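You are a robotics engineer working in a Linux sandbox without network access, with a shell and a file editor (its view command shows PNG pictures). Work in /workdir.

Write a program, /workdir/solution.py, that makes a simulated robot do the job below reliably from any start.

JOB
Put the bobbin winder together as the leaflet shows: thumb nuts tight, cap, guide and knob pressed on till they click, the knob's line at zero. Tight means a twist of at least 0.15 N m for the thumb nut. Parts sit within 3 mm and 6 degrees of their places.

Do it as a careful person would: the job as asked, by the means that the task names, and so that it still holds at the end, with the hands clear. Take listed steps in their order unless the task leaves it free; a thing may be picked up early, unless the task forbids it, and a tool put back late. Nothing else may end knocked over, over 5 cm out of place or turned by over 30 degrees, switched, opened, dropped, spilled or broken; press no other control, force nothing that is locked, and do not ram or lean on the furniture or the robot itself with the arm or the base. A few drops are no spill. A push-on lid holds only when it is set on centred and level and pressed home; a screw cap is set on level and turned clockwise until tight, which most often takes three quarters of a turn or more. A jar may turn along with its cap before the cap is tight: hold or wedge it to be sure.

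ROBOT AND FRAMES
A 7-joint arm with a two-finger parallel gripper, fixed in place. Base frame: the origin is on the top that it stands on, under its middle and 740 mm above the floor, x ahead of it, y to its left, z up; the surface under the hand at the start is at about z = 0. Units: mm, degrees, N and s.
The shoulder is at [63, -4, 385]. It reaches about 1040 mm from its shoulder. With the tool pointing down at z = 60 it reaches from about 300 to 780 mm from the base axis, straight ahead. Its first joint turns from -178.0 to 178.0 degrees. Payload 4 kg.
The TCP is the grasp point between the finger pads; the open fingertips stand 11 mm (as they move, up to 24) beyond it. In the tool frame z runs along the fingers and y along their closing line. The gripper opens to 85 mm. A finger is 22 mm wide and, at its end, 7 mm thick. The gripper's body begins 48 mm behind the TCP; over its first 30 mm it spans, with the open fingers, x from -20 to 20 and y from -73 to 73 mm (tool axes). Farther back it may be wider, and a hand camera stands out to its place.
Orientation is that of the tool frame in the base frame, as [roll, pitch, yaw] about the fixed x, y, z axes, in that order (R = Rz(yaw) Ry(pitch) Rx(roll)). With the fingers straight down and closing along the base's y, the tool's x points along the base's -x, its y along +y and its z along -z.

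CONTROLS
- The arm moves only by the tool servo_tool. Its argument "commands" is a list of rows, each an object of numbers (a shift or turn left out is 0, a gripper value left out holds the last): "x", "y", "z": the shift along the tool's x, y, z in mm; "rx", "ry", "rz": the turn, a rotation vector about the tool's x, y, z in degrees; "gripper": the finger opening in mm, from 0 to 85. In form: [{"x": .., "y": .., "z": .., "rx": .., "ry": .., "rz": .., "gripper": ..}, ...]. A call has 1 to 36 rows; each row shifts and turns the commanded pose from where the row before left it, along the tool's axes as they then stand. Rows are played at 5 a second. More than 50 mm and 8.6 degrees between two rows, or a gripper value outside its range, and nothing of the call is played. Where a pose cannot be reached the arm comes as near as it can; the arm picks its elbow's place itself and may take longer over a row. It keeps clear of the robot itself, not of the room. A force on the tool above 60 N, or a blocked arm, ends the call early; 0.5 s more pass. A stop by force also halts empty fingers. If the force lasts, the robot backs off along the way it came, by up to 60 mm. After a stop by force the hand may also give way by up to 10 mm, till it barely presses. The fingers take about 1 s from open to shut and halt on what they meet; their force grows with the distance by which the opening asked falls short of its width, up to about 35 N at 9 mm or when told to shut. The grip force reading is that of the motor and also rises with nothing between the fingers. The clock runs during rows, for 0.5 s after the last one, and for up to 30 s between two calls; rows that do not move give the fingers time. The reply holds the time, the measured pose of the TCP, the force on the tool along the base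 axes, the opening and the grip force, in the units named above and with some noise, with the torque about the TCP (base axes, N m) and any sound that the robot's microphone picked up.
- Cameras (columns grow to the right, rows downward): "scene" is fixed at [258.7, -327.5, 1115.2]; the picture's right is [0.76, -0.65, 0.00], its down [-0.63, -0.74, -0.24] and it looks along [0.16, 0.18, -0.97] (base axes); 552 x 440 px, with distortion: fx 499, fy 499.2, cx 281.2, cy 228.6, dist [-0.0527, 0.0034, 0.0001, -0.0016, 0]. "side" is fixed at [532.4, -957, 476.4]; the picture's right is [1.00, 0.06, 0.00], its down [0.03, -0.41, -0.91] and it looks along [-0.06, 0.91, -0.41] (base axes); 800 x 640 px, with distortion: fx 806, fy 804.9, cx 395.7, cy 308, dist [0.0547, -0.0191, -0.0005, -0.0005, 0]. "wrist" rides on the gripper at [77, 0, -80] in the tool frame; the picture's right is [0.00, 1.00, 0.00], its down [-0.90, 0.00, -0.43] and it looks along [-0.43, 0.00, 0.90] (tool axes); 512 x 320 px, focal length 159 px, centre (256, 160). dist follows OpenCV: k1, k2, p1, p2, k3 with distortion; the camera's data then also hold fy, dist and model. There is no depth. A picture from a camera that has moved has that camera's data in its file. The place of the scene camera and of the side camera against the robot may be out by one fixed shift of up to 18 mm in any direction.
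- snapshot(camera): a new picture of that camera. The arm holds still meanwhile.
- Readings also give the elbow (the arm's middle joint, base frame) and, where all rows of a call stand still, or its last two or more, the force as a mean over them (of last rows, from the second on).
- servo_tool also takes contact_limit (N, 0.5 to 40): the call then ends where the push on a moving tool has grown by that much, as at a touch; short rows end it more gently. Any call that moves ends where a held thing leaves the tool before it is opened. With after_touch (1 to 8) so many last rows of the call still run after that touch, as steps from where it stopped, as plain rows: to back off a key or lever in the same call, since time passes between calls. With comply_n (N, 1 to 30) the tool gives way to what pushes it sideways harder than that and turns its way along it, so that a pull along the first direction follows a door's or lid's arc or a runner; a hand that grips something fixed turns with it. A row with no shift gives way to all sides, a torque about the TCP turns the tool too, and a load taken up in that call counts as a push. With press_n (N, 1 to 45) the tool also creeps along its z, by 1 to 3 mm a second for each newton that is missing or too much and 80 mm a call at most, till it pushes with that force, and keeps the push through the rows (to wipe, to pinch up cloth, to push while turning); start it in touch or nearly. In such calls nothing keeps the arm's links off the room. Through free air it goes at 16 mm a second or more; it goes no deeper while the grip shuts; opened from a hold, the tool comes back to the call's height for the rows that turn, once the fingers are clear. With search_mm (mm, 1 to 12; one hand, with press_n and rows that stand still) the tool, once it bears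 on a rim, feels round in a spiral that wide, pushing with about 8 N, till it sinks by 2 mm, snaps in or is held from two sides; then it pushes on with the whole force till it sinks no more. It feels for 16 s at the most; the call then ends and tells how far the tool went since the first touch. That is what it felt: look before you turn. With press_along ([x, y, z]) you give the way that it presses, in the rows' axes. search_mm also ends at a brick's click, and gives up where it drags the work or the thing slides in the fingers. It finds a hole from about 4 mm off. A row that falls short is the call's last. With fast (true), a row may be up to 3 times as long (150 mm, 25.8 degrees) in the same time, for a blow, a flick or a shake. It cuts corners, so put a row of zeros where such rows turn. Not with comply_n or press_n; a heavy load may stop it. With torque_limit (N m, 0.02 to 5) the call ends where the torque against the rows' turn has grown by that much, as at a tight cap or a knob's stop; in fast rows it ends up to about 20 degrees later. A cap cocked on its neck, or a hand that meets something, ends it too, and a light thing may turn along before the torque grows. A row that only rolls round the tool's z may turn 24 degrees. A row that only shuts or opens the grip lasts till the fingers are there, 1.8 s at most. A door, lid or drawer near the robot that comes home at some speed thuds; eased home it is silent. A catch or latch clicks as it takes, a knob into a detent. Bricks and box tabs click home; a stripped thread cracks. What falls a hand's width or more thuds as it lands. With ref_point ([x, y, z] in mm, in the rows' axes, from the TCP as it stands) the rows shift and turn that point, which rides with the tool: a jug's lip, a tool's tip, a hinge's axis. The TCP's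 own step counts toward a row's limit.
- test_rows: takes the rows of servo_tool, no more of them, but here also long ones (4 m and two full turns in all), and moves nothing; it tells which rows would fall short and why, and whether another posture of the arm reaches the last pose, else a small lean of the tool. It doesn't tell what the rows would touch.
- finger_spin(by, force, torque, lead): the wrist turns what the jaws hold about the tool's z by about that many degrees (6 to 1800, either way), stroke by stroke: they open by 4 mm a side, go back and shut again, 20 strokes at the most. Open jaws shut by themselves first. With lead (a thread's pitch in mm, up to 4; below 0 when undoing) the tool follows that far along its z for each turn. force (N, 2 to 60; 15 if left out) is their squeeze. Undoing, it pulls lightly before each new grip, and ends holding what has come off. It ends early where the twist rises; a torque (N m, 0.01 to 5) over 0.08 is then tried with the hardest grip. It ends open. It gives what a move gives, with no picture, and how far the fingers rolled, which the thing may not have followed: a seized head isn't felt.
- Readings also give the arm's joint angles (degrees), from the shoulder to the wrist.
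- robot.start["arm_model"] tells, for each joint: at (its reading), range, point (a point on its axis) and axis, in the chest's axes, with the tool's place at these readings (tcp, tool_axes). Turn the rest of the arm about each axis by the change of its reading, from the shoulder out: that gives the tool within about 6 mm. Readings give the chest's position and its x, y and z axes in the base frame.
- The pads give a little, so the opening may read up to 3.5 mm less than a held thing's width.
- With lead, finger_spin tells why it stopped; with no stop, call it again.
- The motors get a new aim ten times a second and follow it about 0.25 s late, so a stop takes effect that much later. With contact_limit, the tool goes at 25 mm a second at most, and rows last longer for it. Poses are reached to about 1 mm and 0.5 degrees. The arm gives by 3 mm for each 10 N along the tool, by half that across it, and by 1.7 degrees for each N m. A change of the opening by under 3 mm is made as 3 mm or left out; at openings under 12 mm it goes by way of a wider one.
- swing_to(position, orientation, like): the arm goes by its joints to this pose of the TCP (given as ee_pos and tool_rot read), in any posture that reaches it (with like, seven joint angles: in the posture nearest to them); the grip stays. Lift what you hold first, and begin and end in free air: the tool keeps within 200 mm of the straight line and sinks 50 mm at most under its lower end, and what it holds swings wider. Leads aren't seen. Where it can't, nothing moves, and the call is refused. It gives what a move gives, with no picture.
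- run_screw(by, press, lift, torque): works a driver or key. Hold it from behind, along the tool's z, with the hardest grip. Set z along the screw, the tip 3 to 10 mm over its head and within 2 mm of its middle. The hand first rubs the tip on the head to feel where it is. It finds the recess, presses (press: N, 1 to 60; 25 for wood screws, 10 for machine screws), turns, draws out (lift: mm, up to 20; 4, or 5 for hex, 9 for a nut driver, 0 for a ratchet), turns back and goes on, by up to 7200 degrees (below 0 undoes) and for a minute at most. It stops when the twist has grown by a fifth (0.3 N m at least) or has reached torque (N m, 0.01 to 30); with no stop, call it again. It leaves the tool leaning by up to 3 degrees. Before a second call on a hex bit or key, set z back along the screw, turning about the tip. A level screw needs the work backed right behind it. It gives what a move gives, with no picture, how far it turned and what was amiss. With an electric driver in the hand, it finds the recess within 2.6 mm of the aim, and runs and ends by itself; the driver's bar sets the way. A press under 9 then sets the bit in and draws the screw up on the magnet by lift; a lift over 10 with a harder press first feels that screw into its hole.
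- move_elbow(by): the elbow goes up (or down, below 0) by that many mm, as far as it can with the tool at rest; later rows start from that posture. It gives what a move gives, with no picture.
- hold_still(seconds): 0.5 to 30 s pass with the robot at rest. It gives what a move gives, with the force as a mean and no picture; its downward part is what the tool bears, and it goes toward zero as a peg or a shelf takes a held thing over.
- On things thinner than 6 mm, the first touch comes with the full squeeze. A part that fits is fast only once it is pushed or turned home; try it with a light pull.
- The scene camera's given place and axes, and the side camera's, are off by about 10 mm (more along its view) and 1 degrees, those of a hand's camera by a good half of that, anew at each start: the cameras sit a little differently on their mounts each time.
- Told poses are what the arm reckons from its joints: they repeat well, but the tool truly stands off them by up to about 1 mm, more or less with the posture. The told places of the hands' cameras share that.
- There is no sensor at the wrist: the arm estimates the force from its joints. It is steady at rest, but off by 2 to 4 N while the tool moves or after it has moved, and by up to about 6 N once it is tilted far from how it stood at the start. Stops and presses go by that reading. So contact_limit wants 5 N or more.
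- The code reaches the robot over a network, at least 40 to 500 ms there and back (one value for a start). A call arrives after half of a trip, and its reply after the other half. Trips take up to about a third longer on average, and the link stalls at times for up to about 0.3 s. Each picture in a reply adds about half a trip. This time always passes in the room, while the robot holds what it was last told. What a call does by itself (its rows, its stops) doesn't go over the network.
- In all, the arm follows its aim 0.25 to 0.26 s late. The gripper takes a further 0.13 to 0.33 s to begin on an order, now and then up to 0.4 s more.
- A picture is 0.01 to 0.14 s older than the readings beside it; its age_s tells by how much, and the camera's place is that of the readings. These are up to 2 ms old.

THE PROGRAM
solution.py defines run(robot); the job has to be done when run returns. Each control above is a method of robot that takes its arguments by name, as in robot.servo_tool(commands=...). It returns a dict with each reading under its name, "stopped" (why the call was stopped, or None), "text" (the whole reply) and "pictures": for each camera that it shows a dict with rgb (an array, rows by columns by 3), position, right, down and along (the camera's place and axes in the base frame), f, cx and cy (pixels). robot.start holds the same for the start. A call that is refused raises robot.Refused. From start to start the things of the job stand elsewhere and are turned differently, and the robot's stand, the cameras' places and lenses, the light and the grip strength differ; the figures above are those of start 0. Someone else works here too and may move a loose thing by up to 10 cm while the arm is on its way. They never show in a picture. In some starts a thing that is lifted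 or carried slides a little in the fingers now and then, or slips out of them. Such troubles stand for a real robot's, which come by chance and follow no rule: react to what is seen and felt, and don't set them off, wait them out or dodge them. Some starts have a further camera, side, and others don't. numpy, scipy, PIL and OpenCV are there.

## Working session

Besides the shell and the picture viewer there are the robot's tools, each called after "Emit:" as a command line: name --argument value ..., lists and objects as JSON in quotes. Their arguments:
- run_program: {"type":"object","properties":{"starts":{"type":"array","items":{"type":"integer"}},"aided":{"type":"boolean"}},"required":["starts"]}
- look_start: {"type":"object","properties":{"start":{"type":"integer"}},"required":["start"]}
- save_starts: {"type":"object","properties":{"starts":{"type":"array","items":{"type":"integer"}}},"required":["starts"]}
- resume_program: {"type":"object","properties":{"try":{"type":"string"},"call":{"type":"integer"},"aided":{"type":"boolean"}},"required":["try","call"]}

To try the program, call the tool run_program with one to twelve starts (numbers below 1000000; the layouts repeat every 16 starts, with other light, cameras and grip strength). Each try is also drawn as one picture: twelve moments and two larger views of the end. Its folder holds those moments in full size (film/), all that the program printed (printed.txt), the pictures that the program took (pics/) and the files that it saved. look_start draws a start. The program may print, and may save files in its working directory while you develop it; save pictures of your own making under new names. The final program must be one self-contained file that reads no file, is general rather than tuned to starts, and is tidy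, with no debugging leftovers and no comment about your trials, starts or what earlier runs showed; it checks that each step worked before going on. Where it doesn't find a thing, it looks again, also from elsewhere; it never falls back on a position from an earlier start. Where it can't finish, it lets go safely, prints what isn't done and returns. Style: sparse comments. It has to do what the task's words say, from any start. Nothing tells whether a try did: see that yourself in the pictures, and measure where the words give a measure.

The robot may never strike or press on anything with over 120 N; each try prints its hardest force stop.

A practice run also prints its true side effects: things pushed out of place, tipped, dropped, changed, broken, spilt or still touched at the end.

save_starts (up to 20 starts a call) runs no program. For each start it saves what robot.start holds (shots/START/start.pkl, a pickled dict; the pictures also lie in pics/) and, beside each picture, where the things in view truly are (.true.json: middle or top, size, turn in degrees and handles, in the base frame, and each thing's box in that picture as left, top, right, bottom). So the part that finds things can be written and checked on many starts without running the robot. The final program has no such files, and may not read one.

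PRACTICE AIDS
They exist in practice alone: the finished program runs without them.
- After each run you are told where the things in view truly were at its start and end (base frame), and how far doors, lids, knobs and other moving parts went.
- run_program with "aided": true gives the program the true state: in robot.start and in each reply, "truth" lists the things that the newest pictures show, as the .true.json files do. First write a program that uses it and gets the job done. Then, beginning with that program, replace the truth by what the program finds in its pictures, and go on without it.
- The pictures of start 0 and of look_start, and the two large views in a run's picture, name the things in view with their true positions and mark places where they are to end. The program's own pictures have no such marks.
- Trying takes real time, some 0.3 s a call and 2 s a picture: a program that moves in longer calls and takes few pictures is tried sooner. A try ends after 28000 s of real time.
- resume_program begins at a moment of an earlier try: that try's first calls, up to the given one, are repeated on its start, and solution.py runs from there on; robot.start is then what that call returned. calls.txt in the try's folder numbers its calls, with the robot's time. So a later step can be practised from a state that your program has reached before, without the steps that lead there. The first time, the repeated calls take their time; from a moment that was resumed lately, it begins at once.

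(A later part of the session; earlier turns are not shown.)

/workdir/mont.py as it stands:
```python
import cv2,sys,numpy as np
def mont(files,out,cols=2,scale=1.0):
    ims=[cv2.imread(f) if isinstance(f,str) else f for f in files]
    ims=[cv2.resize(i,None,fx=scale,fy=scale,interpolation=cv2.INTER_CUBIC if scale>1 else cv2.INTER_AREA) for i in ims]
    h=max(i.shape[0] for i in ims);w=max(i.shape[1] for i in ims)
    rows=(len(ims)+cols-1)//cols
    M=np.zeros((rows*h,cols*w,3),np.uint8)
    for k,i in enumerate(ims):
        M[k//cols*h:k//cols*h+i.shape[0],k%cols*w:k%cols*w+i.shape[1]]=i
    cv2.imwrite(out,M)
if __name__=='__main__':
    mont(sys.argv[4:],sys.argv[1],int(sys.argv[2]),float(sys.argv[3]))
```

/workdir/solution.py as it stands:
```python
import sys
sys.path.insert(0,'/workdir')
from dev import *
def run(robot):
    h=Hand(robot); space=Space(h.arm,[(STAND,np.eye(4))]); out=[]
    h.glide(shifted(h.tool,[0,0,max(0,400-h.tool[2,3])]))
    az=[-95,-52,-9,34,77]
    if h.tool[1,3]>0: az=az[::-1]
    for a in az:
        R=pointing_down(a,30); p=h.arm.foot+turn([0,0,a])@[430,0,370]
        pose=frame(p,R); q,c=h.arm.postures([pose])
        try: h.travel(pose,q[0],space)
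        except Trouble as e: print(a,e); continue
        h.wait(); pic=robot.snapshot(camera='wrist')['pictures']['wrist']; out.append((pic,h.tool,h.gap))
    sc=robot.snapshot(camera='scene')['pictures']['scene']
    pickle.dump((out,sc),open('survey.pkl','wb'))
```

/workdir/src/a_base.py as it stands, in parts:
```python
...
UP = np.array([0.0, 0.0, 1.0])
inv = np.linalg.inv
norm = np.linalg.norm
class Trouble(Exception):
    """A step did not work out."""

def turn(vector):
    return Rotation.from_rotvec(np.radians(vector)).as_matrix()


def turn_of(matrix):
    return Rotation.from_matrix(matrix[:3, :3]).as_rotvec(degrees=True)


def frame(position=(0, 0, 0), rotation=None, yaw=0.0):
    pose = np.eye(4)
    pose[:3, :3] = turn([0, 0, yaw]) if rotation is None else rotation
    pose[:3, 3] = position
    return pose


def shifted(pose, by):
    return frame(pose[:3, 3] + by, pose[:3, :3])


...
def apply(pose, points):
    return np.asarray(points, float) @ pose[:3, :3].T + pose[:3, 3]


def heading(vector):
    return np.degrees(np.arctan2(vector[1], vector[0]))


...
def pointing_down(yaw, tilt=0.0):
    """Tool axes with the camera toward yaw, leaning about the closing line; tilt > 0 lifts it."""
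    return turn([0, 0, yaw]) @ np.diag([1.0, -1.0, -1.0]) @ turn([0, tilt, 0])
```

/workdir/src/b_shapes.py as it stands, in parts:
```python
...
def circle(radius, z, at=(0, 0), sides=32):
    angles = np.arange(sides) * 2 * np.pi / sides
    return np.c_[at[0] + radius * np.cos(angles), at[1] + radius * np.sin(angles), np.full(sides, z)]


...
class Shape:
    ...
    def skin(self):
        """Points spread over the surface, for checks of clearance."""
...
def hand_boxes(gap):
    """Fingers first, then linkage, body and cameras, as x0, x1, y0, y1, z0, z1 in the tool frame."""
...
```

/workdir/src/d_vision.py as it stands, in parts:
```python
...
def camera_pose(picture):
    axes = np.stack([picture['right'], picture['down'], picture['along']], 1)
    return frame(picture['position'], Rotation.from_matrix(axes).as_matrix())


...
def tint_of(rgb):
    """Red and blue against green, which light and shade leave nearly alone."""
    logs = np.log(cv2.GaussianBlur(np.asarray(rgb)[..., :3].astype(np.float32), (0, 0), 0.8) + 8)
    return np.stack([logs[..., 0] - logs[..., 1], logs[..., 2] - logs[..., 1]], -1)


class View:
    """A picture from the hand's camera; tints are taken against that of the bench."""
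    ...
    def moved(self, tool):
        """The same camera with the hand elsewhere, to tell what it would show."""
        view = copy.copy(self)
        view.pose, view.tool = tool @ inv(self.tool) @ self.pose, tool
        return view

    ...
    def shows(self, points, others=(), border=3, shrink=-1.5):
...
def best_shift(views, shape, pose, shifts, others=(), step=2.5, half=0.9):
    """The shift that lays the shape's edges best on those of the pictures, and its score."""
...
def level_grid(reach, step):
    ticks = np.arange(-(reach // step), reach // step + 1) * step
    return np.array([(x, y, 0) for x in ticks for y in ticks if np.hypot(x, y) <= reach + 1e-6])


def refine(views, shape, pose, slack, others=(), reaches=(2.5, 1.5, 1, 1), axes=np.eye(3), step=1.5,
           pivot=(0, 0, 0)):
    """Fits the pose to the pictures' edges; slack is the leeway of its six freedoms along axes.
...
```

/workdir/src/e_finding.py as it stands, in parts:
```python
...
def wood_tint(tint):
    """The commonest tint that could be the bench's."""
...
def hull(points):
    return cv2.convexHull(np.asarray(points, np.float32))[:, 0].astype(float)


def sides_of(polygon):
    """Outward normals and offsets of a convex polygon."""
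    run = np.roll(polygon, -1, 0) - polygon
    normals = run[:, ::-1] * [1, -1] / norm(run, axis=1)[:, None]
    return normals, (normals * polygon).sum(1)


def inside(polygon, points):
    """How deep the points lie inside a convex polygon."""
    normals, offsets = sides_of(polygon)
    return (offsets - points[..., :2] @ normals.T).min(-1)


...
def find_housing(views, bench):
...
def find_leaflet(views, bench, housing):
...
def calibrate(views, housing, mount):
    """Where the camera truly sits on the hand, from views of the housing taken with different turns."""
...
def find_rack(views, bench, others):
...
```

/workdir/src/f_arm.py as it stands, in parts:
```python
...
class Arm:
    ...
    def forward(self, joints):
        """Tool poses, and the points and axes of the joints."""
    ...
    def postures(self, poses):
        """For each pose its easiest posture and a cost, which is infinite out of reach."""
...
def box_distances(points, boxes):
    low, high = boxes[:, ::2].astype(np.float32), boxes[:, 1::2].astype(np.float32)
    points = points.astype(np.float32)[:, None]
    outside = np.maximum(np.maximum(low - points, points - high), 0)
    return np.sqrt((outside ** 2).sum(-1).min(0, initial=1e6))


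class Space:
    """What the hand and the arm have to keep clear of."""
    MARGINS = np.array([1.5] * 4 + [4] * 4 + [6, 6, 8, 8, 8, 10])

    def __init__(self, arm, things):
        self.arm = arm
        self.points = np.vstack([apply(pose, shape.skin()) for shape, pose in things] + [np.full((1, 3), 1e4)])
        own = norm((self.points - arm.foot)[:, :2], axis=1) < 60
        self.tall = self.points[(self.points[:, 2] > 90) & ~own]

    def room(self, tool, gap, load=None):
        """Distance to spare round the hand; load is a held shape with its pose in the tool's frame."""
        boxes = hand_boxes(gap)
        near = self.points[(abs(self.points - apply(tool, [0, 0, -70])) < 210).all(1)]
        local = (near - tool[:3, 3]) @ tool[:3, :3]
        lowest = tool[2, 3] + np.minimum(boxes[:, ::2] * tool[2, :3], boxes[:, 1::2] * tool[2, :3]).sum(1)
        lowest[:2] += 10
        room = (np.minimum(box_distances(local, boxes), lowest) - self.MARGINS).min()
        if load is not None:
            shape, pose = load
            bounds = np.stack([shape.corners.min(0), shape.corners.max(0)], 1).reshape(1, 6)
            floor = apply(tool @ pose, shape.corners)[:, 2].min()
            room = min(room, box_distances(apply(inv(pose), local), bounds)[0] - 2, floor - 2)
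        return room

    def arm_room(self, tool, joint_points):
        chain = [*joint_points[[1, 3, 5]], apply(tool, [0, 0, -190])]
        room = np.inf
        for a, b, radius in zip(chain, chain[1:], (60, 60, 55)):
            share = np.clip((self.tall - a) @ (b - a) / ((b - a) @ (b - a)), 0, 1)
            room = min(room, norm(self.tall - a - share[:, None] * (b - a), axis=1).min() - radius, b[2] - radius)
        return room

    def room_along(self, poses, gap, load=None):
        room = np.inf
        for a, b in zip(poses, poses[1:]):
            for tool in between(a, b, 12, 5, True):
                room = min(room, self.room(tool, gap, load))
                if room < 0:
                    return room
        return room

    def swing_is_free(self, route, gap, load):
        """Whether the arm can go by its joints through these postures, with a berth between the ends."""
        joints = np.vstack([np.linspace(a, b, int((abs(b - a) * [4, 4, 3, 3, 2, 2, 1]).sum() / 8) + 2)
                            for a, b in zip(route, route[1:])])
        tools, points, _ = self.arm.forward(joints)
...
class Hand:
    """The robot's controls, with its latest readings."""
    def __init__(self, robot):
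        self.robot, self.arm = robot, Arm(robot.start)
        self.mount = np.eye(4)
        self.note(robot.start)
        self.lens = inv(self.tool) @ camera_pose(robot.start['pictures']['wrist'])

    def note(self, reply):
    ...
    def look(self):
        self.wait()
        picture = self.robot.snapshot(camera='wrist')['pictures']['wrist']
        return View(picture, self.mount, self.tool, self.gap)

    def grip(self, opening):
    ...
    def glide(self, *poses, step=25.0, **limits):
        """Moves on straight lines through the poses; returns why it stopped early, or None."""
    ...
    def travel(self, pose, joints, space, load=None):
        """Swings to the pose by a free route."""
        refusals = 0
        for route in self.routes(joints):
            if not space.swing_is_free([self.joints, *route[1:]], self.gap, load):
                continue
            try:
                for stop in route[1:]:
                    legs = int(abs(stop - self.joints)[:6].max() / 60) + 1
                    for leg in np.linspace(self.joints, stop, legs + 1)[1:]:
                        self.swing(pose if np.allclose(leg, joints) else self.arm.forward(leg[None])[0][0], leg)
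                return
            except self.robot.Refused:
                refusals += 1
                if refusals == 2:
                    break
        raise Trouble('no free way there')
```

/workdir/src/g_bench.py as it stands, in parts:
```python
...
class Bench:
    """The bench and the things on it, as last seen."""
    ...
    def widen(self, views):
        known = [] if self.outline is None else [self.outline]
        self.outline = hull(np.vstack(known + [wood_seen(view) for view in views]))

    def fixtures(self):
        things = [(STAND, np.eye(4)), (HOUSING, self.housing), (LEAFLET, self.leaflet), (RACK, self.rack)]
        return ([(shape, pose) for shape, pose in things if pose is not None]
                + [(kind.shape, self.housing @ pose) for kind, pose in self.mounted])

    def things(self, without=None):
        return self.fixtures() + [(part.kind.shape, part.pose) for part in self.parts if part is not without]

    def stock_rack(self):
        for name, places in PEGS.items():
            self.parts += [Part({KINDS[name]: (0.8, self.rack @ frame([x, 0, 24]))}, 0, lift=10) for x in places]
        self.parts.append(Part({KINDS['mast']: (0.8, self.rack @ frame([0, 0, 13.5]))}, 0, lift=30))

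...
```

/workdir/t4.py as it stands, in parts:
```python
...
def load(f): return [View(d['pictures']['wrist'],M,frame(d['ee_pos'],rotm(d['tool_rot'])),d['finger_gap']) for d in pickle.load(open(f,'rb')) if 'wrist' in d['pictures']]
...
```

```bash
cd /workdir; python - <<'E'
import re
s=open('src/f_arm.py').read()
old=s[s.index('class Space:'):s.index('    def room_along')]
new='''class Space:
    """What the hand and the arm have to keep clear of: things, a floor, and a fence round the bench."""
    MARGINS = np.array([1.5] * 4 + [4] * 4 + [6, 6, 8, 8, 8, 10])

    def __init__(self, arm, things, fence, floor=0.0):
        self.arm, self.floor = arm, floor
        self.normals, self.offsets = sides_of(fence)
        self.points = np.vstack([apply(pose, shape.skin()) for shape, pose in things])
        own = norm((self.points - arm.foot)[:, :2], axis=1) < 60
        self.tall = self.points[(self.points[:, 2] > 90) & ~own]

    def room(self, tool, gap, load=None):
        """Distance to spare round the hand; load is a held shape with its pose in the tool's frame."""
        boxes = hand_boxes(gap)
        near = self.points[(abs(self.points - apply(tool, [0, 0, -70])) < 210).all(1)]
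        local = (near - tool[:3, 3]) @ tool[:3, :3]
        ways = np.vstack([-UP, np.c_[self.normals, np.zeros(len(self.normals))]])
        turned_ways = (ways @ tool[:3, :3])[:, None]
        extents = np.maximum(boxes[:, ::2] * turned_ways, boxes[:, 1::2] * turned_ways).sum(-1)
        planes = (np.r_[-self.floor, self.offsets - 10] - ways @ tool[:3, 3])[:, None] - extents
        planes[0, :2] += 10
        room = (np.minimum(box_distances(local, boxes), planes.min(0)) - self.MARGINS).min()
        if load is not None:
            shape, pose = load
            bounds = np.stack([shape.corners.min(0), shape.corners.max(0)], 1).reshape(1, 6)
            lowest = apply(tool @ pose, shape.corners)[:, 2].min()
            room = min(room, box_distances(apply(inv(pose), local), bounds)[0] - 2, lowest - 2)
        return room

    def arm_room(self, tool, joint_points):
        chain = [*joint_points[[1, 3, 5]], apply(tool, [0, 0, -190])]
        room = np.inf
        for a, b, radius in zip(chain, chain[1:], (60, 60, 55)):
            share = np.clip((self.tall - a) @ (b - a) / ((b - a) @ (b - a)), 0, 1)
            nearest = norm(self.tall - a - share[:, None] * (b - a), axis=1).min()
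            room = min(room, min(nearest, b[2], (self.offsets - self.normals @ b[:2]).min()) - radius)
        return room

'''
s=s.replace(old,new)
s=s.replace('''        self.lens = inv(self.tool) @ camera_pose(robot.start['pictures']['wrist'])
''','''        picture = robot.start['pictures']['wrist']
        self.wood = wood_tint(tint_of(picture['rgb']))
        self.view = View(picture, self.mount, self.tool, self.gap, self.wood)
''')
s=s.replace('''        return View(picture, self.mount, self.tool, self.gap)
''','''        self.view = View(picture, self.mount, self.tool, self.gap, self.wood)
        return self.view

    def footprint(self):
        """Points round the ground that the arm now covers."""
        joints = self.arm.forward(self.joints[None])[1][0]
        return np.vstack([circle(85, 0, point)[:, :2] for point in joints[[1, 3, 5]]]
                         + [circle(40, 0, apply(self.tool, point))[:, :2]
                            for point in itertools.product((-50, 90), (-65, 65), (0,))])
''')
open('src/f_arm.py','w').write(s)
E
cat > src/h_scout.py <<'E'
# ---------------------------------------------------------------- looking round

class Scout:
    """Moves the camera about to fill in the bench."""

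    def __init__(self, hand, bench):
        self.hand, self.bench = hand, bench
        self.home = hand.footprint()
        self.rounds = 0

    def space(self, without=None, floor=0.0):
        fence = hull(np.vstack([self.bench.outline, self.home]))
        return Space(self.hand.arm, self.bench.things(without), fence, floor)

    def visit(self, pose, joints, space):
        """A view from this pose, or None if there is no free way to it."""
        points = self.hand.arm.forward(joints[None])[1][0]
        if min(space.room(pose, self.hand.gap), space.arm_room(pose, points)) < 12:
            return None
        try:
            self.hand.travel(pose, joints, space)
        except NoWay:
            return None
        return self.hand.look()

    def stations(self, height, spacing):
        """Reachable poses that turn the camera to the ground; they differ from round to round."""
        poses, phase = [], 0.37 * self.rounds % 1
        self.rounds += 1
        for radius in np.arange(130 + phase * spacing, 850, spacing):
            for bearing in np.arange(phase, 2 * np.pi * radius / spacing) * np.degrees(spacing / radius):
                position = self.hand.arm.foot + turn([0, 0, bearing]) @ [radius, 0, height]
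                poses += [frame(position, pointing_down(bearing + yaw, tilt))
                          for yaw, tilt in ((0, 28), (0, 45), (80, 22), (-80, 22), (0, -10))]
        joints, costs = self.hand.arm.postures(poses)
        return [(pose, q) for pose, q, cost in zip(poses, joints, costs) if cost < 3]

    def sweep(self, floor, margin, least):
        """Yields views from above the floor, till the bench and a margin round it have been seen."""
        cells = level_grid(1500, 40) + self.hand.arm.foot
        unseen, stations = np.ones(len(cells), bool), self.stations(floor + 45, 0.3 * floor + 70)
        for _ in range(20):
            space, fixtures = self.space(floor=floor), self.bench.fixtures()
            wanted = np.nonzero(unseen & (inside(self.bench.outline, cells) > -margin))[0]

            def covered(view, screens):
                near = wanted[norm((cells[wanted] - view.eye)[:, :2], axis=1) < 1.2 * view.eye[2]]
                return near[view.shows(cells[near], screens, 12)]

            def worth(station, screens):
                count = len(covered(self.hand.view.moved(station[0]), screens))
                return count / (1 + abs(station[1] - self.hand.joints).max() / 200) * (count >= least)

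            ranked = sorted((s for s in stations if space.room(s[0], self.hand.gap) > 12), key=lambda s: -worth(s, ()))
            scored = [(worth(station, fixtures), station) for station in ranked[:40]]
            views = (self.visit(*station, space) for score, station in sorted(scored, key=lambda s: -s[0]) if score)
            view = next(filter(None, views), None)
            if view is None:
                return
            unseen[covered(view, fixtures)] = False
            yield view

    def views_of(self, point, distance, floor, count):
        """Views of a point from well spread sides and slants."""
        poses = []
        for yaw, tilt in itertools.product(range(0, 360, 20), (5, 22, 42)):
            pose = frame(rotation=pointing_down(yaw, tilt))
            camera = self.hand.view.moved(pose).pose
            poses.append(shifted(pose, point - apply(camera, [0, -0.1 * distance, distance])))
        options = [(pose, q) for pose, q, cost in zip(poses, *self.hand.arm.postures(poses)) if cost < 4]
        space, views = self.space(floor=floor), []

        def novelty(option):
            turns = [norm(turn_of(inv(view.tool) @ option[0])) for view in views]
            return min(turns + [62]) - 0.12 * abs(option[1] - self.hand.joints).max()

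        while options and len(views) < count:
            options.sort(key=novelty)
            views += filter(None, [self.visit(*options.pop(), space)])
        return views

    def survey(self):
        """Finds the fixtures from on high, then the camera's place on the hand, then the loose parts."""
        hand, bench = self.hand, self.bench
        views = [hand.view]
        bench.widen(views)
        hand.glide(shifted(hand.tool, max(0, 350 - hand.tool[2, 3]) * UP))
        for _ in range(3):
            for view in self.sweep(300, 120, 25):
                views.append(view)
                bench.widen([view])
            if bench.find_fixtures(views):
                break
        else:
            raise Trouble('the housing, the leaflet or the rack was not found')
        for distance in (210, 260, 310):
            close = self.views_of(apply(bench.housing, DECK * UP), distance, 120, 7)
            found = calibrate(close, bench.housing, hand.mount)
            if found:
                break
        else:
            raise Trouble('the housing could not be measured')
        hand.mount, bench.housing = found
        for view in views:
            view.pose = view.told @ hand.mount
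        bench.outline = None
        bench.widen(views + close)
        bench.refit_fixtures(views + close)
        low = list(self.sweep(110, -10, 4))
        bench.refit_fixtures(low + close)
        return views, close, low
E
python - <<'E'
s=open('/workdir/src/a_base.py').read()
s=s.replace('''def turn(vector):''','''class NoWay(Trouble):
    """The arm has no free way to a pose."""


def turn(vector):''',1)
open('/workdir/src/a_base.py','w').write(s)
s=open('/workdir/src/f_arm.py').read()
s=s.replace("raise Trouble('no free way there')","raise NoWay('no free way there')")
open('/workdir/src/f_arm.py','w').write(s)
s=open('/workdir/src/g_bench.py').read()
s=s.replace('''    def fixtures(self):''','''    def find_fixtures(self, views):
        self.housing = find_housing(views, self.outline)
        if self.housing is not None:
            self.leaflet = find_leaflet(views, self.outline, self.housing)
            self.rack = None
            self.rack = find_rack(views, self.outline, self.fixtures())
        if any(pose is None for pose in (self.housing, self.leaflet, self.rack)):
            return False
        self.stock_rack()
        return True

    def refit_fixtures(self, views):
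        self.leaflet = refine(views, LEAFLET, self.leaflet, (10, 10, 0, 0, 0, 2), reaches=(6, 4, 3, 2), step=5)[0]
        near = sorted(views, key=lambda view: norm(view.eye - apply(self.rack, [115, 0, 0])))[:4]
        others = [(HOUSING, self.housing), (LEAFLET, self.leaflet)]
        rack = best_shift(near, FULL_RACK, self.rack, level_grid(14, 2), others, half=1.2)[0]
        self.rack = refine(near, FULL_RACK, rack, (3, 3, 0, 0, 0, 2), others, (3, 2, 1.5, 1), step=2.5)[0]
        self.stock_rack()

    def fixtures(self):''',1)
s=s.replace('''    def stock_rack(self):
''','''    def stock_rack(self):
        self.parts = []
''')
open('/workdir/src/g_bench.py','w').write(s)
E
cat > tail_survey.py <<'E'


def run(robot):
    import pickle,time
    hand=Hand(robot); bench=Bench(); scout=Scout(hand,bench); t=time.process_time()
    V=scout.survey()
    print('views',[len(v) for v in V],'t',hand.reply['time'],'cpu',round(time.process_time()-t),'mount',hand.mount[:3,3].round(1),turn_of(hand.mount).round(2),'housing',bench.housing[:3,3].round(1),heading(bench.housing[:,0]).round(1))
    def raw(v): return dict(rgb=v.rgb.astype(np.uint8),position=v.told[:3,3],right=v.told[:3,0],down=v.told[:3,1],along=v.told[:3,2],f=v.focal,cx=256.,cy=160.),v.tool,v.gap
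    pickle.dump(dict(views=[[raw(v) for v in g] for g in V],wood=hand.wood,mount=hand.mount,housing=bench.housing,leaflet=bench.leaflet,rack=bench.rack,outline=bench.outline,home=scout.home),open('survey.pkl','wb'))
E
cat > build.py <<'E'
import glob,sys,re
def build(tail=None,final=False):
    s='\n\n'.join(open(f).read() for f in sorted(glob.glob('/workdir/src/*.py')))
    if final: s=''.join(l for l in s.splitlines(True) if '#DBG' not in l)
    if tail: s+=open(tail).read()
    compile(s,'solution.py','exec'); open('/workdir/solution.py','w').write(s); print(len(s.splitlines()),'lines')
if __name__=='__main__':
    a=sys.argv[1]
    build(None,True) if a=='final' else build(a)
E
python build.py tail_survey.py
cat > fake.py <<'E'
# dry run of the survey's motion planning with a stand-in robot (pictures are not redrawn)
from dev import *
import time
st=pickle.load(open('shots/7/start.pkl','rb'))
class R:
    class Refused(Exception): pass
    start=st
hand=Hand(R); bench=Bench(); sc=Scout(hand,bench); bench.widen([hand.view]); print(bench.outline.round())
t=time.time(); S=sc.stations(345,160); print(len(S),time.time()-t)
sp=sc.space(floor=300); t=time.time(); print(sum(sp.room(p,85)>12 for p,q in S),time.time()-t, sp.room(shifted(hand.tool,80*UP),85), sp.arm_room(hand.tool,hand.arm.forward(hand.joints[None])[1][0]))
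t=time.time(); S=sc.stations(155,103); print(len(S),time.time()-t)
E
python fake.py
```

```text
1232 lines
[[ 135.   -1.]
 [ 136.   -2.]
 [ 146.   -9.]
 [ 331. -136.]
 [ 344. -145.]
 [ 346. -147.]
 [ 677.   -9.]
 [ 873.  350.]
 [ 873.  353.]
 [ 873.  371.]
 [ 873.  448.]
 [ 873.  467.]
 [ 873.  485.]
 [ 873.  503.]
 [ 778.  617.]
 [ 768.  619.]
 [ 502.  623.]
 [ 477.  623.]
 [ 404.  622.]
 [ 329.  621.]
 [ 140.  616.]
 [ 137.  615.]
 [ 136.  615.]
 [ 135.  614.]
 [ 135.  609.]
 [ 135.  573.]
 [ 135.  447.]
 [ 135.   74.]
 [ 135.   39.]
 [ 135.    5.]]
337 0.11754179000854492
46 0.12526798248291016 47.72733426932883 96.16290675399551
709 0.25379085540771484
```

Emit:
run_program --starts '[0,7]'

```text
start 0: the program ran to its end; ended at 196 s after 99 calls; force stops 0; side effects: none; picture: runs/009_start0/film.png
truly, at the start (base frame, mm): winder housing middle [469.0, -42.0, 58.0], turned -60.0 degrees; tension base middle [259.0, 50.0, 5.0], turned 10.0 degrees; felt washer middle [308.0, 298.0, 26.0], turned -48.0 degrees; tension disc middle [268.0, 343.0, 26.0], turned -48.0 degrees; tension disc middle [348.0, 254.0, 26.0], turned -48.0 degrees; felt washer middle [388.0, 210.0, 26.0], turned -48.0 degrees; tension spring middle [93.0, 229.0, 8.0], turned -38.0 degrees; stop lever middle [390.0, -186.0, 5.0], turned 74.0 degrees; drive collar middle [645.0, -422.0, 5.0], turned 98.0 degrees; empty bobbin middle [566.0, -261.0, 6.0], turned -62.0 degrees; felt pad middle [216.0, -55.0, 5.0], turned -105.0 degrees; cone holder middle [227.0, 459.0, 21.0], turned -94.0 degrees; quilting thread cone middle [195.0, 274.0, 50.0], turned 43.0 degrees; square mast middle [234.0, 380.0, 89.0], turned -48.0 degrees; eyelet bar middle [643.0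, -13.0, 14.0], turned -55.0 degrees; thumb nut middle [237.0, 193.0, 7.0], turned 100.0 degrees
truly, at the end (base frame, mm): winder housing middle [469.0, -42.0, 58.0], turned -60.0 degrees; tension base middle [259.0, 50.0, 5.0], turned 10.0 degrees; felt washer middle [308.0, 298.0, 26.0], turned -48.0 degrees; tension disc middle [268.0, 343.0, 26.0], turned -48.0 degrees; tension disc middle [348.0, 254.0, 26.0], turned -48.0 degrees; felt washer middle [388.0, 210.0, 26.0], turned -48.0 degrees; tension spring middle [93.0, 229.0, 8.0], turned -38.0 degrees; stop lever middle [390.0, -186.0, 5.0], turned 74.0 degrees; drive collar middle [645.0, -422.0, 5.0], turned 98.0 degrees; empty bobbin middle [566.0, -261.0, 6.0], turned -62.0 degrees; felt pad middle [216.0, -55.0, 5.0], turned -105.0 degrees; cone holder middle [227.0, 459.0, 21.0], turned -94.0 degrees; quilting thread cone middle [195.0, 274.0, 50.0], turned 43.0 degrees; square mast middle [234.0, 380.0, 89.0], turned -48.0 degrees; eyelet bar middle [643.0, -13.0, 14.0], turned -55.0 degrees; thumb nut middle [237.0, 193.0, 7.0], turned 100.0 degrees
views [8, 7, 10] t 195.9 cpu 26 mount [-4.5 -6.6 11.7] [ 0.12  0.11 -0.03] housing [468.6 -42.5   0. ] -59.6

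start 7: the program ran to its end; ended at 163 s after 78 calls; force stops 0; side effects: none; picture: runs/009_start7/film.png
truly, at the start (base frame, mm): winder housing middle [444.0, 320.0, 58.0], turned -92.0 degrees; tension base middle [558.0, 326.0, 5.0], turned -63.0 degrees; felt washer middle [764.0, 120.0, 26.0], turned -177.0 degrees; tension disc middle [823.0, 123.0, 26.0], turned -177.0 degrees; tension disc middle [704.0, 117.0, 26.0], turned -177.0 degrees; felt washer middle [644.0, 114.0, 26.0], turned -177.0 degrees; tension spring middle [687.0, 25.0, 8.0], turned -47.0 degrees; stop lever middle [2.0, 260.0, 5.0], turned 180.0 degrees; drive collar middle [322.0, 245.0, 5.0], turned 95.0 degrees; empty bobbin middle [283.0, 379.0, 6.0], turned -76.0 degrees; felt pad middle [506.0, 75.0, 5.0], turned -88.0 degrees; cone holder middle [821.0, 328.0, 21.0], turned -102.0 degrees; quilting thread cone middle [608.0, 226.0, 50.0], turned 15.0 degrees; square mast middle [873.0, 126.0, 89.0], turned -177.0 degrees; eyelet bar middle [233.0, 145.0, 14.0], turned -135.0 degrees; thumb nut middle [679.0, 265.0, 7.0], turned 179.0 degrees
truly, at the end (base frame, mm): winder housing middle [444.0, 320.0, 58.0], turned -92.0 degrees; tension base middle [558.0, 326.0, 5.0], turned -63.0 degrees; felt washer middle [764.0, 120.0, 26.0], turned -177.0 degrees; tension disc middle [823.0, 123.0, 26.0], turned -177.0 degrees; tension disc middle [704.0, 117.0, 26.0], turned -177.0 degrees; felt washer middle [644.0, 114.0, 26.0], turned -177.0 degrees; tension spring middle [687.0, 25.0, 8.0], turned -47.0 degrees; stop lever middle [2.0, 260.0, 5.0], turned 180.0 degrees; drive collar middle [322.0, 245.0, 5.0], turned 95.0 degrees; empty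 bobbin middle [283.0, 379.0, 6.0], turned -76.0 degrees; felt pad middle [506.0, 75.0, 5.0], turned -88.0 degrees; cone holder middle [821.0, 328.0, 21.0], turned -102.0 degrees; quilting thread cone middle [608.0, 226.0, 50.0], turned 15.0 degrees; square mast middle [873.0, 126.0, 89.0], turned -177.0 degrees; eyelet bar middle [233.0, 145.0, 14.0], turned -135.0 degrees; thumb nut middle [679.0, 265.0, 7.0], turned 179.0 degrees
views [7, 7, 9] t 163.2 cpu 21 mount [ 1.3 -3.7  2.9] [ 0.28 -0.28  0.47] housing [442.7 319.7   0. ] -92.4
```

Emit:
run_program --starts '[1,2,3,4,5,6,10,13,15]'

```text
start 1: the program ran to its end; ended at 179 s after 82 calls; force stops 0; side effects: none; picture: runs/010_start1/film.png
truly, at the start (base frame, mm): winder housing middle [527.0, -38.0, 58.0], turned 132.0 degrees; tension base middle [325.0, -24.0, 5.0], turned -119.0 degrees; felt washer middle [298.0, 211.0, 26.0], turned -42.0 degrees; tension disc middle [254.0, 251.0, 26.0], turned -42.0 degrees; tension disc middle [342.0, 170.0, 26.0], turned -42.0 degrees; felt washer middle [387.0, 130.0, 26.0], turned -42.0 degrees; tension spring middle [334.0, 347.0, 8.0], turned -126.0 degrees; stop lever middle [445.0, -131.0, 5.0], turned 179.0 degrees; drive collar middle [672.0, -326.0, 5.0], turned 165.0 degrees; empty bobbin middle [532.0, -237.0, 6.0], turned 66.0 degrees; felt pad middle [303.0, -208.0, 5.0], turned 139.0 degrees; cone holder middle [357.0, -73.0, 21.0], turned 126.0 degrees; quilting thread cone middle [177.0, 388.0, 50.0], turned 175.0 degrees; square mast middle [217.0, 285.0, 89.0], turned -42.0 degrees; eyelet bar middle [517.0, -454.0, 14.0], turned 49.0 degrees; thumb nut middle [292.0, 67.0, 7.0], turned -7.0 degrees
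truly, at the end (base frame, mm): winder housing middle [527.0, -38.0, 58.0], turned 132.0 degrees; tension base middle [325.0, -24.0, 5.0], turned -119.0 degrees; felt washer middle [298.0, 211.0, 26.0], turned -42.0 degrees; tension disc middle [254.0, 251.0, 26.0], turned -42.0 degrees; tension disc middle [342.0, 170.0, 26.0], turned -42.0 degrees; felt washer middle [387.0, 130.0, 26.0], turned -42.0 degrees; tension spring middle [334.0, 347.0, 8.0], turned -126.0 degrees; stop lever middle [445.0, -131.0, 5.0], turned 179.0 degrees; drive collar middle [672.0, -326.0, 5.0], turned 165.0 degrees; empty bobbin middle [532.0, -237.0, 6.0], turned 66.0 degrees; felt pad middle [303.0, -208.0, 5.0], turned 139.0 degrees; cone holder middle [357.0, -73.0, 21.0], turned 126.0 degrees; quilting thread cone middle [177.0, 388.0, 50.0], turned 175.0 degrees; square mast middle [217.0, 285.0, 89.0], turned -42.0 degrees; eyelet bar middle [517.0, -454.0, 14.0], turned 49.0 degrees; thumb nut middle [292.0, 67.0, 7.0], turned -7.0 degrees
views [7, 7, 8] t 178.8 cpu 26 mount [ 6.2 -1.9 -4. ] [ 0.18 -0.14  0.07] housing [ 5.269e+02 -3.790e+01 -1.000e-01] 132.0

start 2: the program ran to its end; ended at 185 s after 85 calls; force stops 0; side effects: none; picture: runs/010_start2/film.png
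truly, at the start (base frame, mm): winder housing middle [413.0, -109.0, 58.0], turned -42.0 degrees; tension base middle [243.0, -172.0, 5.0], turned 176.0 degrees; felt washer middle [312.0, 186.0, 26.0], turned -42.0 degrees; tension disc middle [267.0, 226.0, 26.0], turned -42.0 degrees; tension disc middle [357.0, 146.0, 26.0], turned -42.0 degrees; felt washer middle [401.0, 106.0, 26.0], turned -42.0 degrees; tension spring middle [315.0, -277.0, 8.0], turned 100.0 degrees; stop lever middle [774.0, -360.0, 5.0], turned 69.0 degrees; drive collar middle [639.0, -101.0, 5.0], turned -43.0 degrees; empty bobbin middle [419.0, -305.0, 6.0], turned 6.0 degrees; felt pad middle [519.0, -15.0, 5.0], turned 137.0 degrees; cone holder middle [434.0, 52.0, 21.0], turned 119.0 degrees; quilting thread cone middle [107.0, 333.0, 50.0], turned -90.0 degrees; square mast middle [230.0, 259.0, 89.0], turned -42.0 degrees; eyelet bar middle [798.0, -189.0, 14.0], turned 114.0 degrees; thumb nut middle [294.0, 41.0, 7.0], turned -74.0 degrees
truly, at the end (base frame, mm): winder housing middle [413.0, -109.0, 58.0], turned -42.0 degrees; tension base middle [243.0, -172.0, 5.0], turned 176.0 degrees; felt washer middle [312.0, 186.0, 26.0], turned -42.0 degrees; tension disc middle [267.0, 226.0, 26.0], turned -42.0 degrees; tension disc middle [357.0, 146.0, 26.0], turned -42.0 degrees; felt washer middle [401.0, 106.0, 26.0], turned -42.0 degrees; tension spring middle [315.0, -277.0, 8.0], turned 100.0 degrees; stop lever middle [774.0, -360.0, 5.0], turned 69.0 degrees; drive collar middle [639.0, -101.0, 5.0], turned -43.0 degrees; empty bobbin middle [419.0, -305.0, 6.0], turned 6.0 degrees; felt pad middle [519.0, -15.0, 5.0], turned 137.0 degrees; cone holder middle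 [434.0, 52.0, 21.0], turned 119.0 degrees; quilting thread cone middle [107.0, 333.0, 50.0], turned -90.0 degrees; square mast middle [230.0, 259.0, 89.0], turned -42.0 degrees; eyelet bar middle [798.0, -189.0, 14.0], turned 114.0 degrees; thumb nut middle [294.0, 41.0, 7.0], turned -74.0 degrees
views [7, 7, 9] t 184.6 cpu 23 mount [-0.6  1.6 -1.5] [ 0.35 -0.38 -0.11] housing [ 413.5 -108.4   -0. ] -42.0

start 3: the program ran to its end; ended at 181 s after 92 calls; force stops 0; side effects: none; picture: runs/010_start3/film.png
truly, at the start (base frame, mm): winder housing middle [450.0, -81.0, 58.0], turned -46.0 degrees; tension base middle [273.0, -126.0, 5.0], turned 160.0 degrees; felt washer middle [327.0, 220.0, 26.0], turned -47.0 degrees; tension disc middle [287.0, 264.0, 26.0], turned -47.0 degrees; tension disc middle [368.0, 176.0, 26.0], turned -47.0 degrees; felt washer middle [409.0, 132.0, 26.0], turned -47.0 degrees; tension spring middle [457.0, 283.0, 8.0], turned -120.0 degrees; stop lever middle [528.0, 88.0, 5.0], turned -27.0 degrees; drive collar middle [737.0, -209.0, 5.0], turned 125.0 degrees; empty bobbin middle [673.0, -345.0, 6.0], turned -50.0 degrees; felt pad middle [356.0, -233.0, 5.0], turned -74.0 degrees; cone holder middle [527.0, 7.0, 21.0], turned -136.0 degrees; quilting thread cone middle [225.0, 405.0, 50.0], turned 169.0 degrees; square mast middle [253.0, 301.0, 89.0], turned -47.0 degrees; eyelet bar middle [851.0, -150.0, 14.0], turned 180.0 degrees; thumb nut middle [234.0, 29.0, 7.0], turned -82.0 degrees
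truly, at the end (base frame, mm): winder housing middle [450.0, -81.0, 58.0], turned -46.0 degrees; tension base middle [273.0, -126.0, 5.0], turned 160.0 degrees; felt washer middle [327.0, 220.0, 26.0], turned -47.0 degrees; tension disc middle [287.0, 264.0, 26.0], turned -47.0 degrees; tension disc middle [368.0, 176.0, 26.0], turned -47.0 degrees; felt washer middle [409.0, 132.0, 26.0], turned -47.0 degrees; tension spring middle [457.0, 283.0, 8.0], turned -120.0 degrees; stop lever middle [528.0, 88.0, 5.0], turned -27.0 degrees; drive collar middle [737.0, -209.0, 5.0], turned 125.0 degrees; empty bobbin middle [673.0, -345.0, 6.0], turned -50.0 degrees; felt pad middle [356.0, -233.0, 5.0], turned -74.0 degrees; cone holder middle [527.0, 7.0, 21.0], turned -136.0 degrees; quilting thread cone middle [225.0, 405.0, 50.0], turned 169.0 degrees; square mast middle [253.0, 301.0, 89.0], turned -47.0 degrees; eyelet bar middle [851.0, -150.0, 14.0], turned 180.0 degrees; thumb nut middle [234.0, 29.0, 7.0], turned -82.0 degrees
views [8, 7, 9] t 180.4 cpu 25 mount [-1.3  2.1 13.4] [-0.52 -0.07 -0.22] housing [451.3 -80.5   0. ] -46.7

start 4: the program ran to its end; ended at 192 s after 92 calls; force stops 0; side effects: none; picture: runs/010_start4/film.png
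truly, at the start (base frame, mm): winder housing middle [431.0, -92.0, 58.0], turned -45.0 degrees; tension base middle [249.0, 28.0, 5.0], turned -46.0 degrees; felt washer middle [303.0, 223.0, 26.0], turned -47.0 degrees; tension disc middle [262.0, 267.0, 26.0], turned -47.0 degrees; tension disc middle [344.0, 179.0, 26.0], turned -47.0 degrees; felt washer middle [385.0, 135.0, 26.0], turned -47.0 degrees; tension spring middle [484.0, 35.0, 8.0], turned 140.0 degrees; stop lever middle [409.0, -305.0, 5.0], turned -78.0 degrees; drive collar middle [658.0, -342.0, 5.0], turned -153.0 degrees; empty bobbin middle [588.0, -175.0, 6.0], turned -18.0 degrees; felt pad middle [381.0, 318.0, 5.0], turned -95.0 degrees; cone holder middle [263.0, -151.0, 21.0], turned 42.0 degrees; quilting thread cone middle [175.0, 378.0, 50.0], turned -76.0 degrees; square mast middle [228.0, 303.0, 89.0], turned -47.0 degrees; eyelet bar middle [802.0, -225.0, 14.0], turned -123.0 degrees; thumb nut middle [171.0, -13.0, 7.0], turned -113.0 degrees
truly, at the end (base frame, mm): winder housing middle [431.0, -92.0, 58.0], turned -45.0 degrees; tension base middle [249.0, 28.0, 5.0], turned -46.0 degrees; felt washer middle [303.0, 223.0, 26.0], turned -47.0 degrees; tension disc middle [262.0, 267.0, 26.0], turned -47.0 degrees; tension disc middle [344.0, 179.0, 26.0], turned -47.0 degrees; felt washer middle [385.0, 135.0, 26.0], turned -47.0 degrees; tension spring middle [484.0, 35.0, 8.0], turned 140.0 degrees; stop lever middle [409.0, -305.0, 5.0], turned -78.0 degrees; drive collar middle [658.0, -342.0, 5.0], turned -153.0 degrees; empty bobbin middle [588.0, -175.0, 6.0], turned -18.0 degrees; felt pad middle [381.0, 318.0, 5.0], turned -95.0 degrees; cone holder middle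 [263.0, -151.0, 21.0], turned 42.0 degrees; quilting thread cone middle [175.0, 378.0, 50.0], turned -76.0 degrees; square mast middle [228.0, 303.0, 89.0], turned -47.0 degrees; eyelet bar middle [802.0, -225.0, 14.0], turned -123.0 degrees; thumb nut middle [171.0, -13.0, 7.0], turned -113.0 degrees
views [7, 7, 10] t 192.1 cpu 24 mount [-4.4 -2.2 -9. ] [-0.35 -0.41  0.16] housing [432.5 -91.8  -0. ] -45.3

start 5: the program ran to its end; ended at 153 s after 78 calls; force stops 0; side effects: none; picture: runs/010_start5/film.png
truly, at the start (base frame, mm): winder housing middle [486.0, -62.0, 58.0], turned 124.0 degrees; tension base middle [426.0, 157.0, 5.0], turned 66.0 degrees; felt washer middle [269.0, 282.0, 26.0], turned -44.0 degrees; tension disc middle [226.0, 323.0, 26.0], turned -44.0 degrees; tension disc middle [313.0, 240.0, 26.0], turned -44.0 degrees; felt washer middle [356.0, 199.0, 26.0], turned -44.0 degrees; tension spring middle [383.0, 279.0, 8.0], turned 18.0 degrees; stop lever middle [509.0, -380.0, 5.0], turned 86.0 degrees; drive collar middle [599.0, 19.0, 5.0], turned -77.0 degrees; empty bobbin middle [374.0, -335.0, 6.0], turned -115.0 degrees; felt pad middle [323.0, 96.0, 5.0], turned 55.0 degrees; cone holder middle [232.0, 219.0, 21.0], turned -173.0 degrees; quilting thread cone middle [26.0, 325.0, 50.0], turned 19.0 degrees; square mast middle [190.0, 358.0, 89.0], turned -44.0 degrees; eyelet bar middle [727.0, -200.0, 14.0], turned 109.0 degrees; thumb nut middle [178.0, 74.0, 7.0], turned -49.0 degrees
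truly, at the end (base frame, mm): winder housing middle [486.0, -62.0, 58.0], turned 124.0 degrees; tension base middle [426.0, 157.0, 5.0], turned 66.0 degrees; felt washer middle [269.0, 282.0, 26.0], turned -44.0 degrees; tension disc middle [226.0, 323.0, 26.0], turned -44.0 degrees; tension disc middle [313.0, 240.0, 26.0], turned -44.0 degrees; felt washer middle [356.0, 199.0, 26.0], turned -44.0 degrees; tension spring middle [383.0, 279.0, 8.0], turned 18.0 degrees; stop lever middle [509.0, -380.0, 5.0], turned 86.0 degrees; drive collar middle [599.0, 19.0, 5.0], turned -77.0 degrees; empty bobbin middle [374.0, -335.0, 6.0], turned -115.0 degrees; felt pad middle [323.0, 96.0, 5.0], turned 55.0 degrees; cone holder middle [232.0, 219.0, 21.0], turned -173.0 degrees; quilting thread cone middle [26.0, 325.0, 50.0], turned 19.0 degrees; square mast middle [190.0, 358.0, 89.0], turned -44.0 degrees; eyelet bar middle [727.0, -200.0, 14.0], turned 109.0 degrees; thumb nut middle [178.0, 74.0, 7.0], turned -49.0 degrees
views [7, 7, 8] t 153.3 cpu 21 mount [-3.4  1.   1.2] [-0.24 -0.44 -0.08] housing [485.1 -62.4  -0. ] 123.5

start 6: the program ran to its end; ended at 174 s after 80 calls; force stops 0; side effects: none; picture: runs/010_start6/film.png
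truly, at the start (base frame, mm): winder housing middle [613.0, -87.0, 58.0], turned 127.0 degrees; tension base middle [324.0, 316.0, 5.0], turned -138.0 degrees; felt washer middle [286.0, 258.0, 26.0], turned -45.0 degrees; tension disc middle [244.0, 301.0, 26.0], turned -45.0 degrees; tension disc middle [329.0, 216.0, 26.0], turned -45.0 degrees; felt washer middle [371.0, 173.0, 26.0], turned -45.0 degrees; tension spring middle [137.0, 257.0, 8.0], turned -86.0 degrees; stop lever middle [423.0, -332.0, 5.0], turned -80.0 degrees; drive collar middle [536.0, 91.0, 5.0], turned -37.0 degrees; empty bobbin middle [440.0, -270.0, 6.0], turned -113.0 degrees; felt pad middle [372.0, 68.0, 5.0], turned -143.0 degrees; cone holder middle [203.0, 5.0, 21.0], turned -163.0 degrees; quilting thread cone middle [63.0, 284.0, 50.0], turned 76.0 degrees; square mast middle [208.0, 336.0, 89.0], turned -45.0 degrees; eyelet bar middle [699.0, -437.0, 14.0], turned -121.0 degrees; thumb nut middle [290.0, 22.0, 7.0], turned 59.0 degrees
truly, at the end (base frame, mm): winder housing middle [613.0, -87.0, 58.0], turned 127.0 degrees; tension base middle [324.0, 316.0, 5.0], turned -138.0 degrees; felt washer middle [286.0, 258.0, 26.0], turned -45.0 degrees; tension disc middle [244.0, 301.0, 26.0], turned -45.0 degrees; tension disc middle [329.0, 216.0, 26.0], turned -45.0 degrees; felt washer middle [371.0, 173.0, 26.0], turned -45.0 degrees; tension spring middle [137.0, 257.0, 8.0], turned -86.0 degrees; stop lever middle [423.0, -332.0, 5.0], turned -80.0 degrees; drive collar middle [536.0, 91.0, 5.0], turned -37.0 degrees; empty bobbin middle [440.0, -270.0, 6.0], turned -113.0 degrees; felt pad middle [372.0, 68.0, 5.0], turned -143.0 degrees; cone holder middle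 [203.0, 5.0, 21.0], turned -163.0 degrees; quilting thread cone middle [63.0, 284.0, 50.0], turned 76.0 degrees; square mast middle [208.0, 336.0, 89.0], turned -45.0 degrees; eyelet bar middle [699.0, -437.0, 14.0], turned -121.0 degrees; thumb nut middle [290.0, 22.0, 7.0], turned 59.0 degrees
views [8, 7, 7] t 174.1 cpu 22 mount [-4.2 -0.7 -0.6] [ 0.16 -0.84 -0.25] housing [612.6 -86.7   0. ] 126.7

start 10: the program ran to its end; ended at 176 s after 90 calls; force stops 0; side effects: none; picture: runs/010_start10/film.png
truly, at the start (base frame, mm): winder housing middle [268.0, -164.0, 58.0], turned -92.0 degrees; tension base middle [131.0, -251.0, 5.0], turned -113.0 degrees; felt washer middle [430.0, 203.0, 26.0], turned -84.0 degrees; tension disc middle [424.0, 262.0, 26.0], turned -84.0 degrees; tension disc middle [435.0, 143.0, 26.0], turned -84.0 degrees; felt washer middle [441.0, 83.0, 26.0], turned -84.0 degrees; tension spring middle [132.0, -58.0, 8.0], turned -53.0 degrees; stop lever middle [87.0, -174.0, 5.0], turned 76.0 degrees; drive collar middle [425.0, -30.0, 5.0], turned -62.0 degrees; empty bobbin middle [273.0, -399.0, 6.0], turned -135.0 degrees; felt pad middle [225.0, 64.0, 5.0], turned 148.0 degrees; cone holder middle [351.0, 18.0, 21.0], turned -178.0 degrees; quilting thread cone middle [222.0, 242.0, 50.0], turned -74.0 degrees; square mast middle [419.0, 312.0, 89.0], turned -84.0 degrees; eyelet bar middle [404.0, -200.0, 14.0], turned -80.0 degrees; thumb nut middle [348.0, 254.0, 7.0], turned 94.0 degrees
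truly, at the end (base frame, mm): winder housing middle [268.0, -164.0, 58.0], turned -92.0 degrees; tension base middle [131.0, -251.0, 5.0], turned -113.0 degrees; felt washer middle [430.0, 203.0, 26.0], turned -84.0 degrees; tension disc middle [424.0, 262.0, 26.0], turned -84.0 degrees; tension disc middle [435.0, 143.0, 26.0], turned -84.0 degrees; felt washer middle [441.0, 83.0, 26.0], turned -84.0 degrees; tension spring middle [132.0, -58.0, 8.0], turned -53.0 degrees; stop lever middle [87.0, -174.0, 5.0], turned 76.0 degrees; drive collar middle [425.0, -30.0, 5.0], turned -62.0 degrees; empty bobbin middle [273.0, -399.0, 6.0], turned -135.0 degrees; felt pad middle [225.0, 64.0, 5.0], turned 148.0 degrees; cone holder middle [351.0, 18.0, 21.0], turned -178.0 degrees; quilting thread cone middle [222.0, 242.0, 50.0], turned -74.0 degrees; square mast middle [419.0, 312.0, 89.0], turned -84.0 degrees; eyelet bar middle [404.0, -200.0, 14.0], turned -80.0 degrees; thumb nut middle [348.0, 254.0, 7.0], turned 94.0 degrees
views [7, 7, 9] t 176.2 cpu 22 mount [-2.6 -3.2 10.6] [-0.64  0.13 -0.04] housing [ 268.3 -163.5    0. ] -92.8

start 13: the program ran to its end; ended at 199 s after 91 calls; force stops 0; side effects: none; picture: runs/010_start13/film.png
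truly, at the start (base frame, mm): winder housing middle [177.0, -438.0, 58.0], turned 8.0 degrees; tension base middle [561.0, -40.0, 5.0], turned -108.0 degrees; felt washer middle [375.0, 34.0, 26.0], turned -88.0 degrees; tension disc middle [373.0, 94.0, 26.0], turned -88.0 degrees; tension disc middle [377.0, -25.0, 26.0], turned -88.0 degrees; felt washer middle [379.0, -85.0, 26.0], turned -88.0 degrees; tension spring middle [79.0, -317.0, 8.0], turned -160.0 degrees; stop lever middle [222.0, -560.0, 5.0], turned -165.0 degrees; drive collar middle [321.0, -255.0, 5.0], turned -82.0 degrees; empty bobbin middle [145.0, -580.0, 6.0], turned -130.0 degrees; felt pad middle [248.0, -245.0, 5.0], turned 125.0 degrees; cone holder middle [266.0, 207.0, 21.0], turned 56.0 degrees; quilting thread cone middle [456.0, 163.0, 50.0], turned -176.0 degrees; square mast middle [371.0, 144.0, 89.0], turned -88.0 degrees; eyelet bar middle [431.0, -526.0, 14.0], turned 94.0 degrees; thumb nut middle [403.0, -185.0, 7.0], turned 34.0 degrees
truly, at the end (base frame, mm): winder housing middle [177.0, -438.0, 58.0], turned 8.0 degrees; tension base middle [561.0, -40.0, 5.0], turned -108.0 degrees; felt washer middle [375.0, 34.0, 26.0], turned -88.0 degrees; tension disc middle [373.0, 94.0, 26.0], turned -88.0 degrees; tension disc middle [377.0, -25.0, 26.0], turned -88.0 degrees; felt washer middle [379.0, -85.0, 26.0], turned -88.0 degrees; tension spring middle [79.0, -317.0, 8.0], turned -160.0 degrees; stop lever middle [222.0, -560.0, 5.0], turned -165.0 degrees; drive collar middle [321.0, -255.0, 5.0], turned -82.0 degrees; empty bobbin middle [145.0, -580.0, 6.0], turned -130.0 degrees; felt pad middle [248.0, -245.0, 5.0], turned 125.0 degrees; cone holder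 middle [266.0, 207.0, 21.0], turned 56.0 degrees; quilting thread cone middle [456.0, 163.0, 50.0], turned -176.0 degrees; square mast middle [371.0, 144.0, 89.0], turned -88.0 degrees; eyelet bar middle [431.0, -526.0, 14.0], turned 94.0 degrees; thumb nut middle [403.0, -185.0, 7.0], turned 34.0 degrees
views [8, 7, 9] t 198.4 cpu 22 mount [-5.9  7.1 -6.8] [ 0.04 -0.04 -0.13] housing [ 1.764e+02 -4.364e+02  1.000e-01] 8.0

start 15: the program ran to its end; ended at 210 s after 83 calls; force stops 0; side effects: none; picture: runs/010_start15/film.png
truly, at the start (base frame, mm): winder housing middle [156.0, -243.0, 58.0], turned -178.0 degrees; tension base middle [340.0, -305.0, 5.0], turned 85.0 degrees; felt washer middle [368.0, 62.0, 26.0], turned -89.0 degrees; tension disc middle [368.0, 122.0, 26.0], turned -89.0 degrees; tension disc middle [369.0, 2.0, 26.0], turned -89.0 degrees; felt washer middle [370.0, -58.0, 26.0], turned -89.0 degrees; tension spring middle [466.0, -38.0, 8.0], turned 87.0 degrees; stop lever middle [382.0, -455.0, 5.0], turned 59.0 degrees; drive collar middle [216.0, -409.0, 5.0], turned 28.0 degrees; empty bobbin middle [40.0, -479.0, 6.0], turned 52.0 degrees; felt pad middle [360.0, -200.0, 5.0], turned 115.0 degrees; cone holder middle [219.0, -103.0, 21.0], turned -27.0 degrees; quilting thread cone middle [277.0, 130.0, 50.0], turned -93.0 degrees; square mast middle [367.0, 172.0, 89.0], turned -89.0 degrees; eyelet bar middle [401.0, -663.0, 14.0], turned -18.0 degrees; thumb nut middle [285.0, -49.0, 7.0], turned 88.0 degrees
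truly, at the end (base frame, mm): winder housing middle [156.0, -243.0, 58.0], turned -178.0 degrees; tension base middle [340.0, -305.0, 5.0], turned 85.0 degrees; felt washer middle [368.0, 62.0, 26.0], turned -89.0 degrees; tension disc middle [368.0, 122.0, 26.0], turned -89.0 degrees; tension disc middle [369.0, 2.0, 26.0], turned -89.0 degrees; felt washer middle [370.0, -58.0, 26.0], turned -89.0 degrees; tension spring middle [466.0, -38.0, 8.0], turned 87.0 degrees; stop lever middle [382.0, -455.0, 5.0], turned 59.0 degrees; drive collar middle [216.0, -409.0, 5.0], turned 28.0 degrees; empty bobbin middle [40.0, -479.0, 6.0], turned 52.0 degrees; felt pad middle [360.0, -200.0, 5.0], turned 115.0 degrees; cone holder middle [219.0, -103.0, 21.0], turned -27.0 degrees; quilting thread cone middle [277.0, 130.0, 50.0], turned -93.0 degrees; square mast middle [367.0, 172.0, 89.0], turned -89.0 degrees; eyelet bar middle [401.0, -663.0, 14.0], turned -18.0 degrees; thumb nut middle [285.0, -49.0, 7.0], turned 88.0 degrees
views [7, 7, 8] t 208.9 cpu 20 mount [-3.8 -1.6 -6.7] [ 0.03  0.01 -0.2 ] housing [ 155.3 -242.9    0. ] -177.6
```

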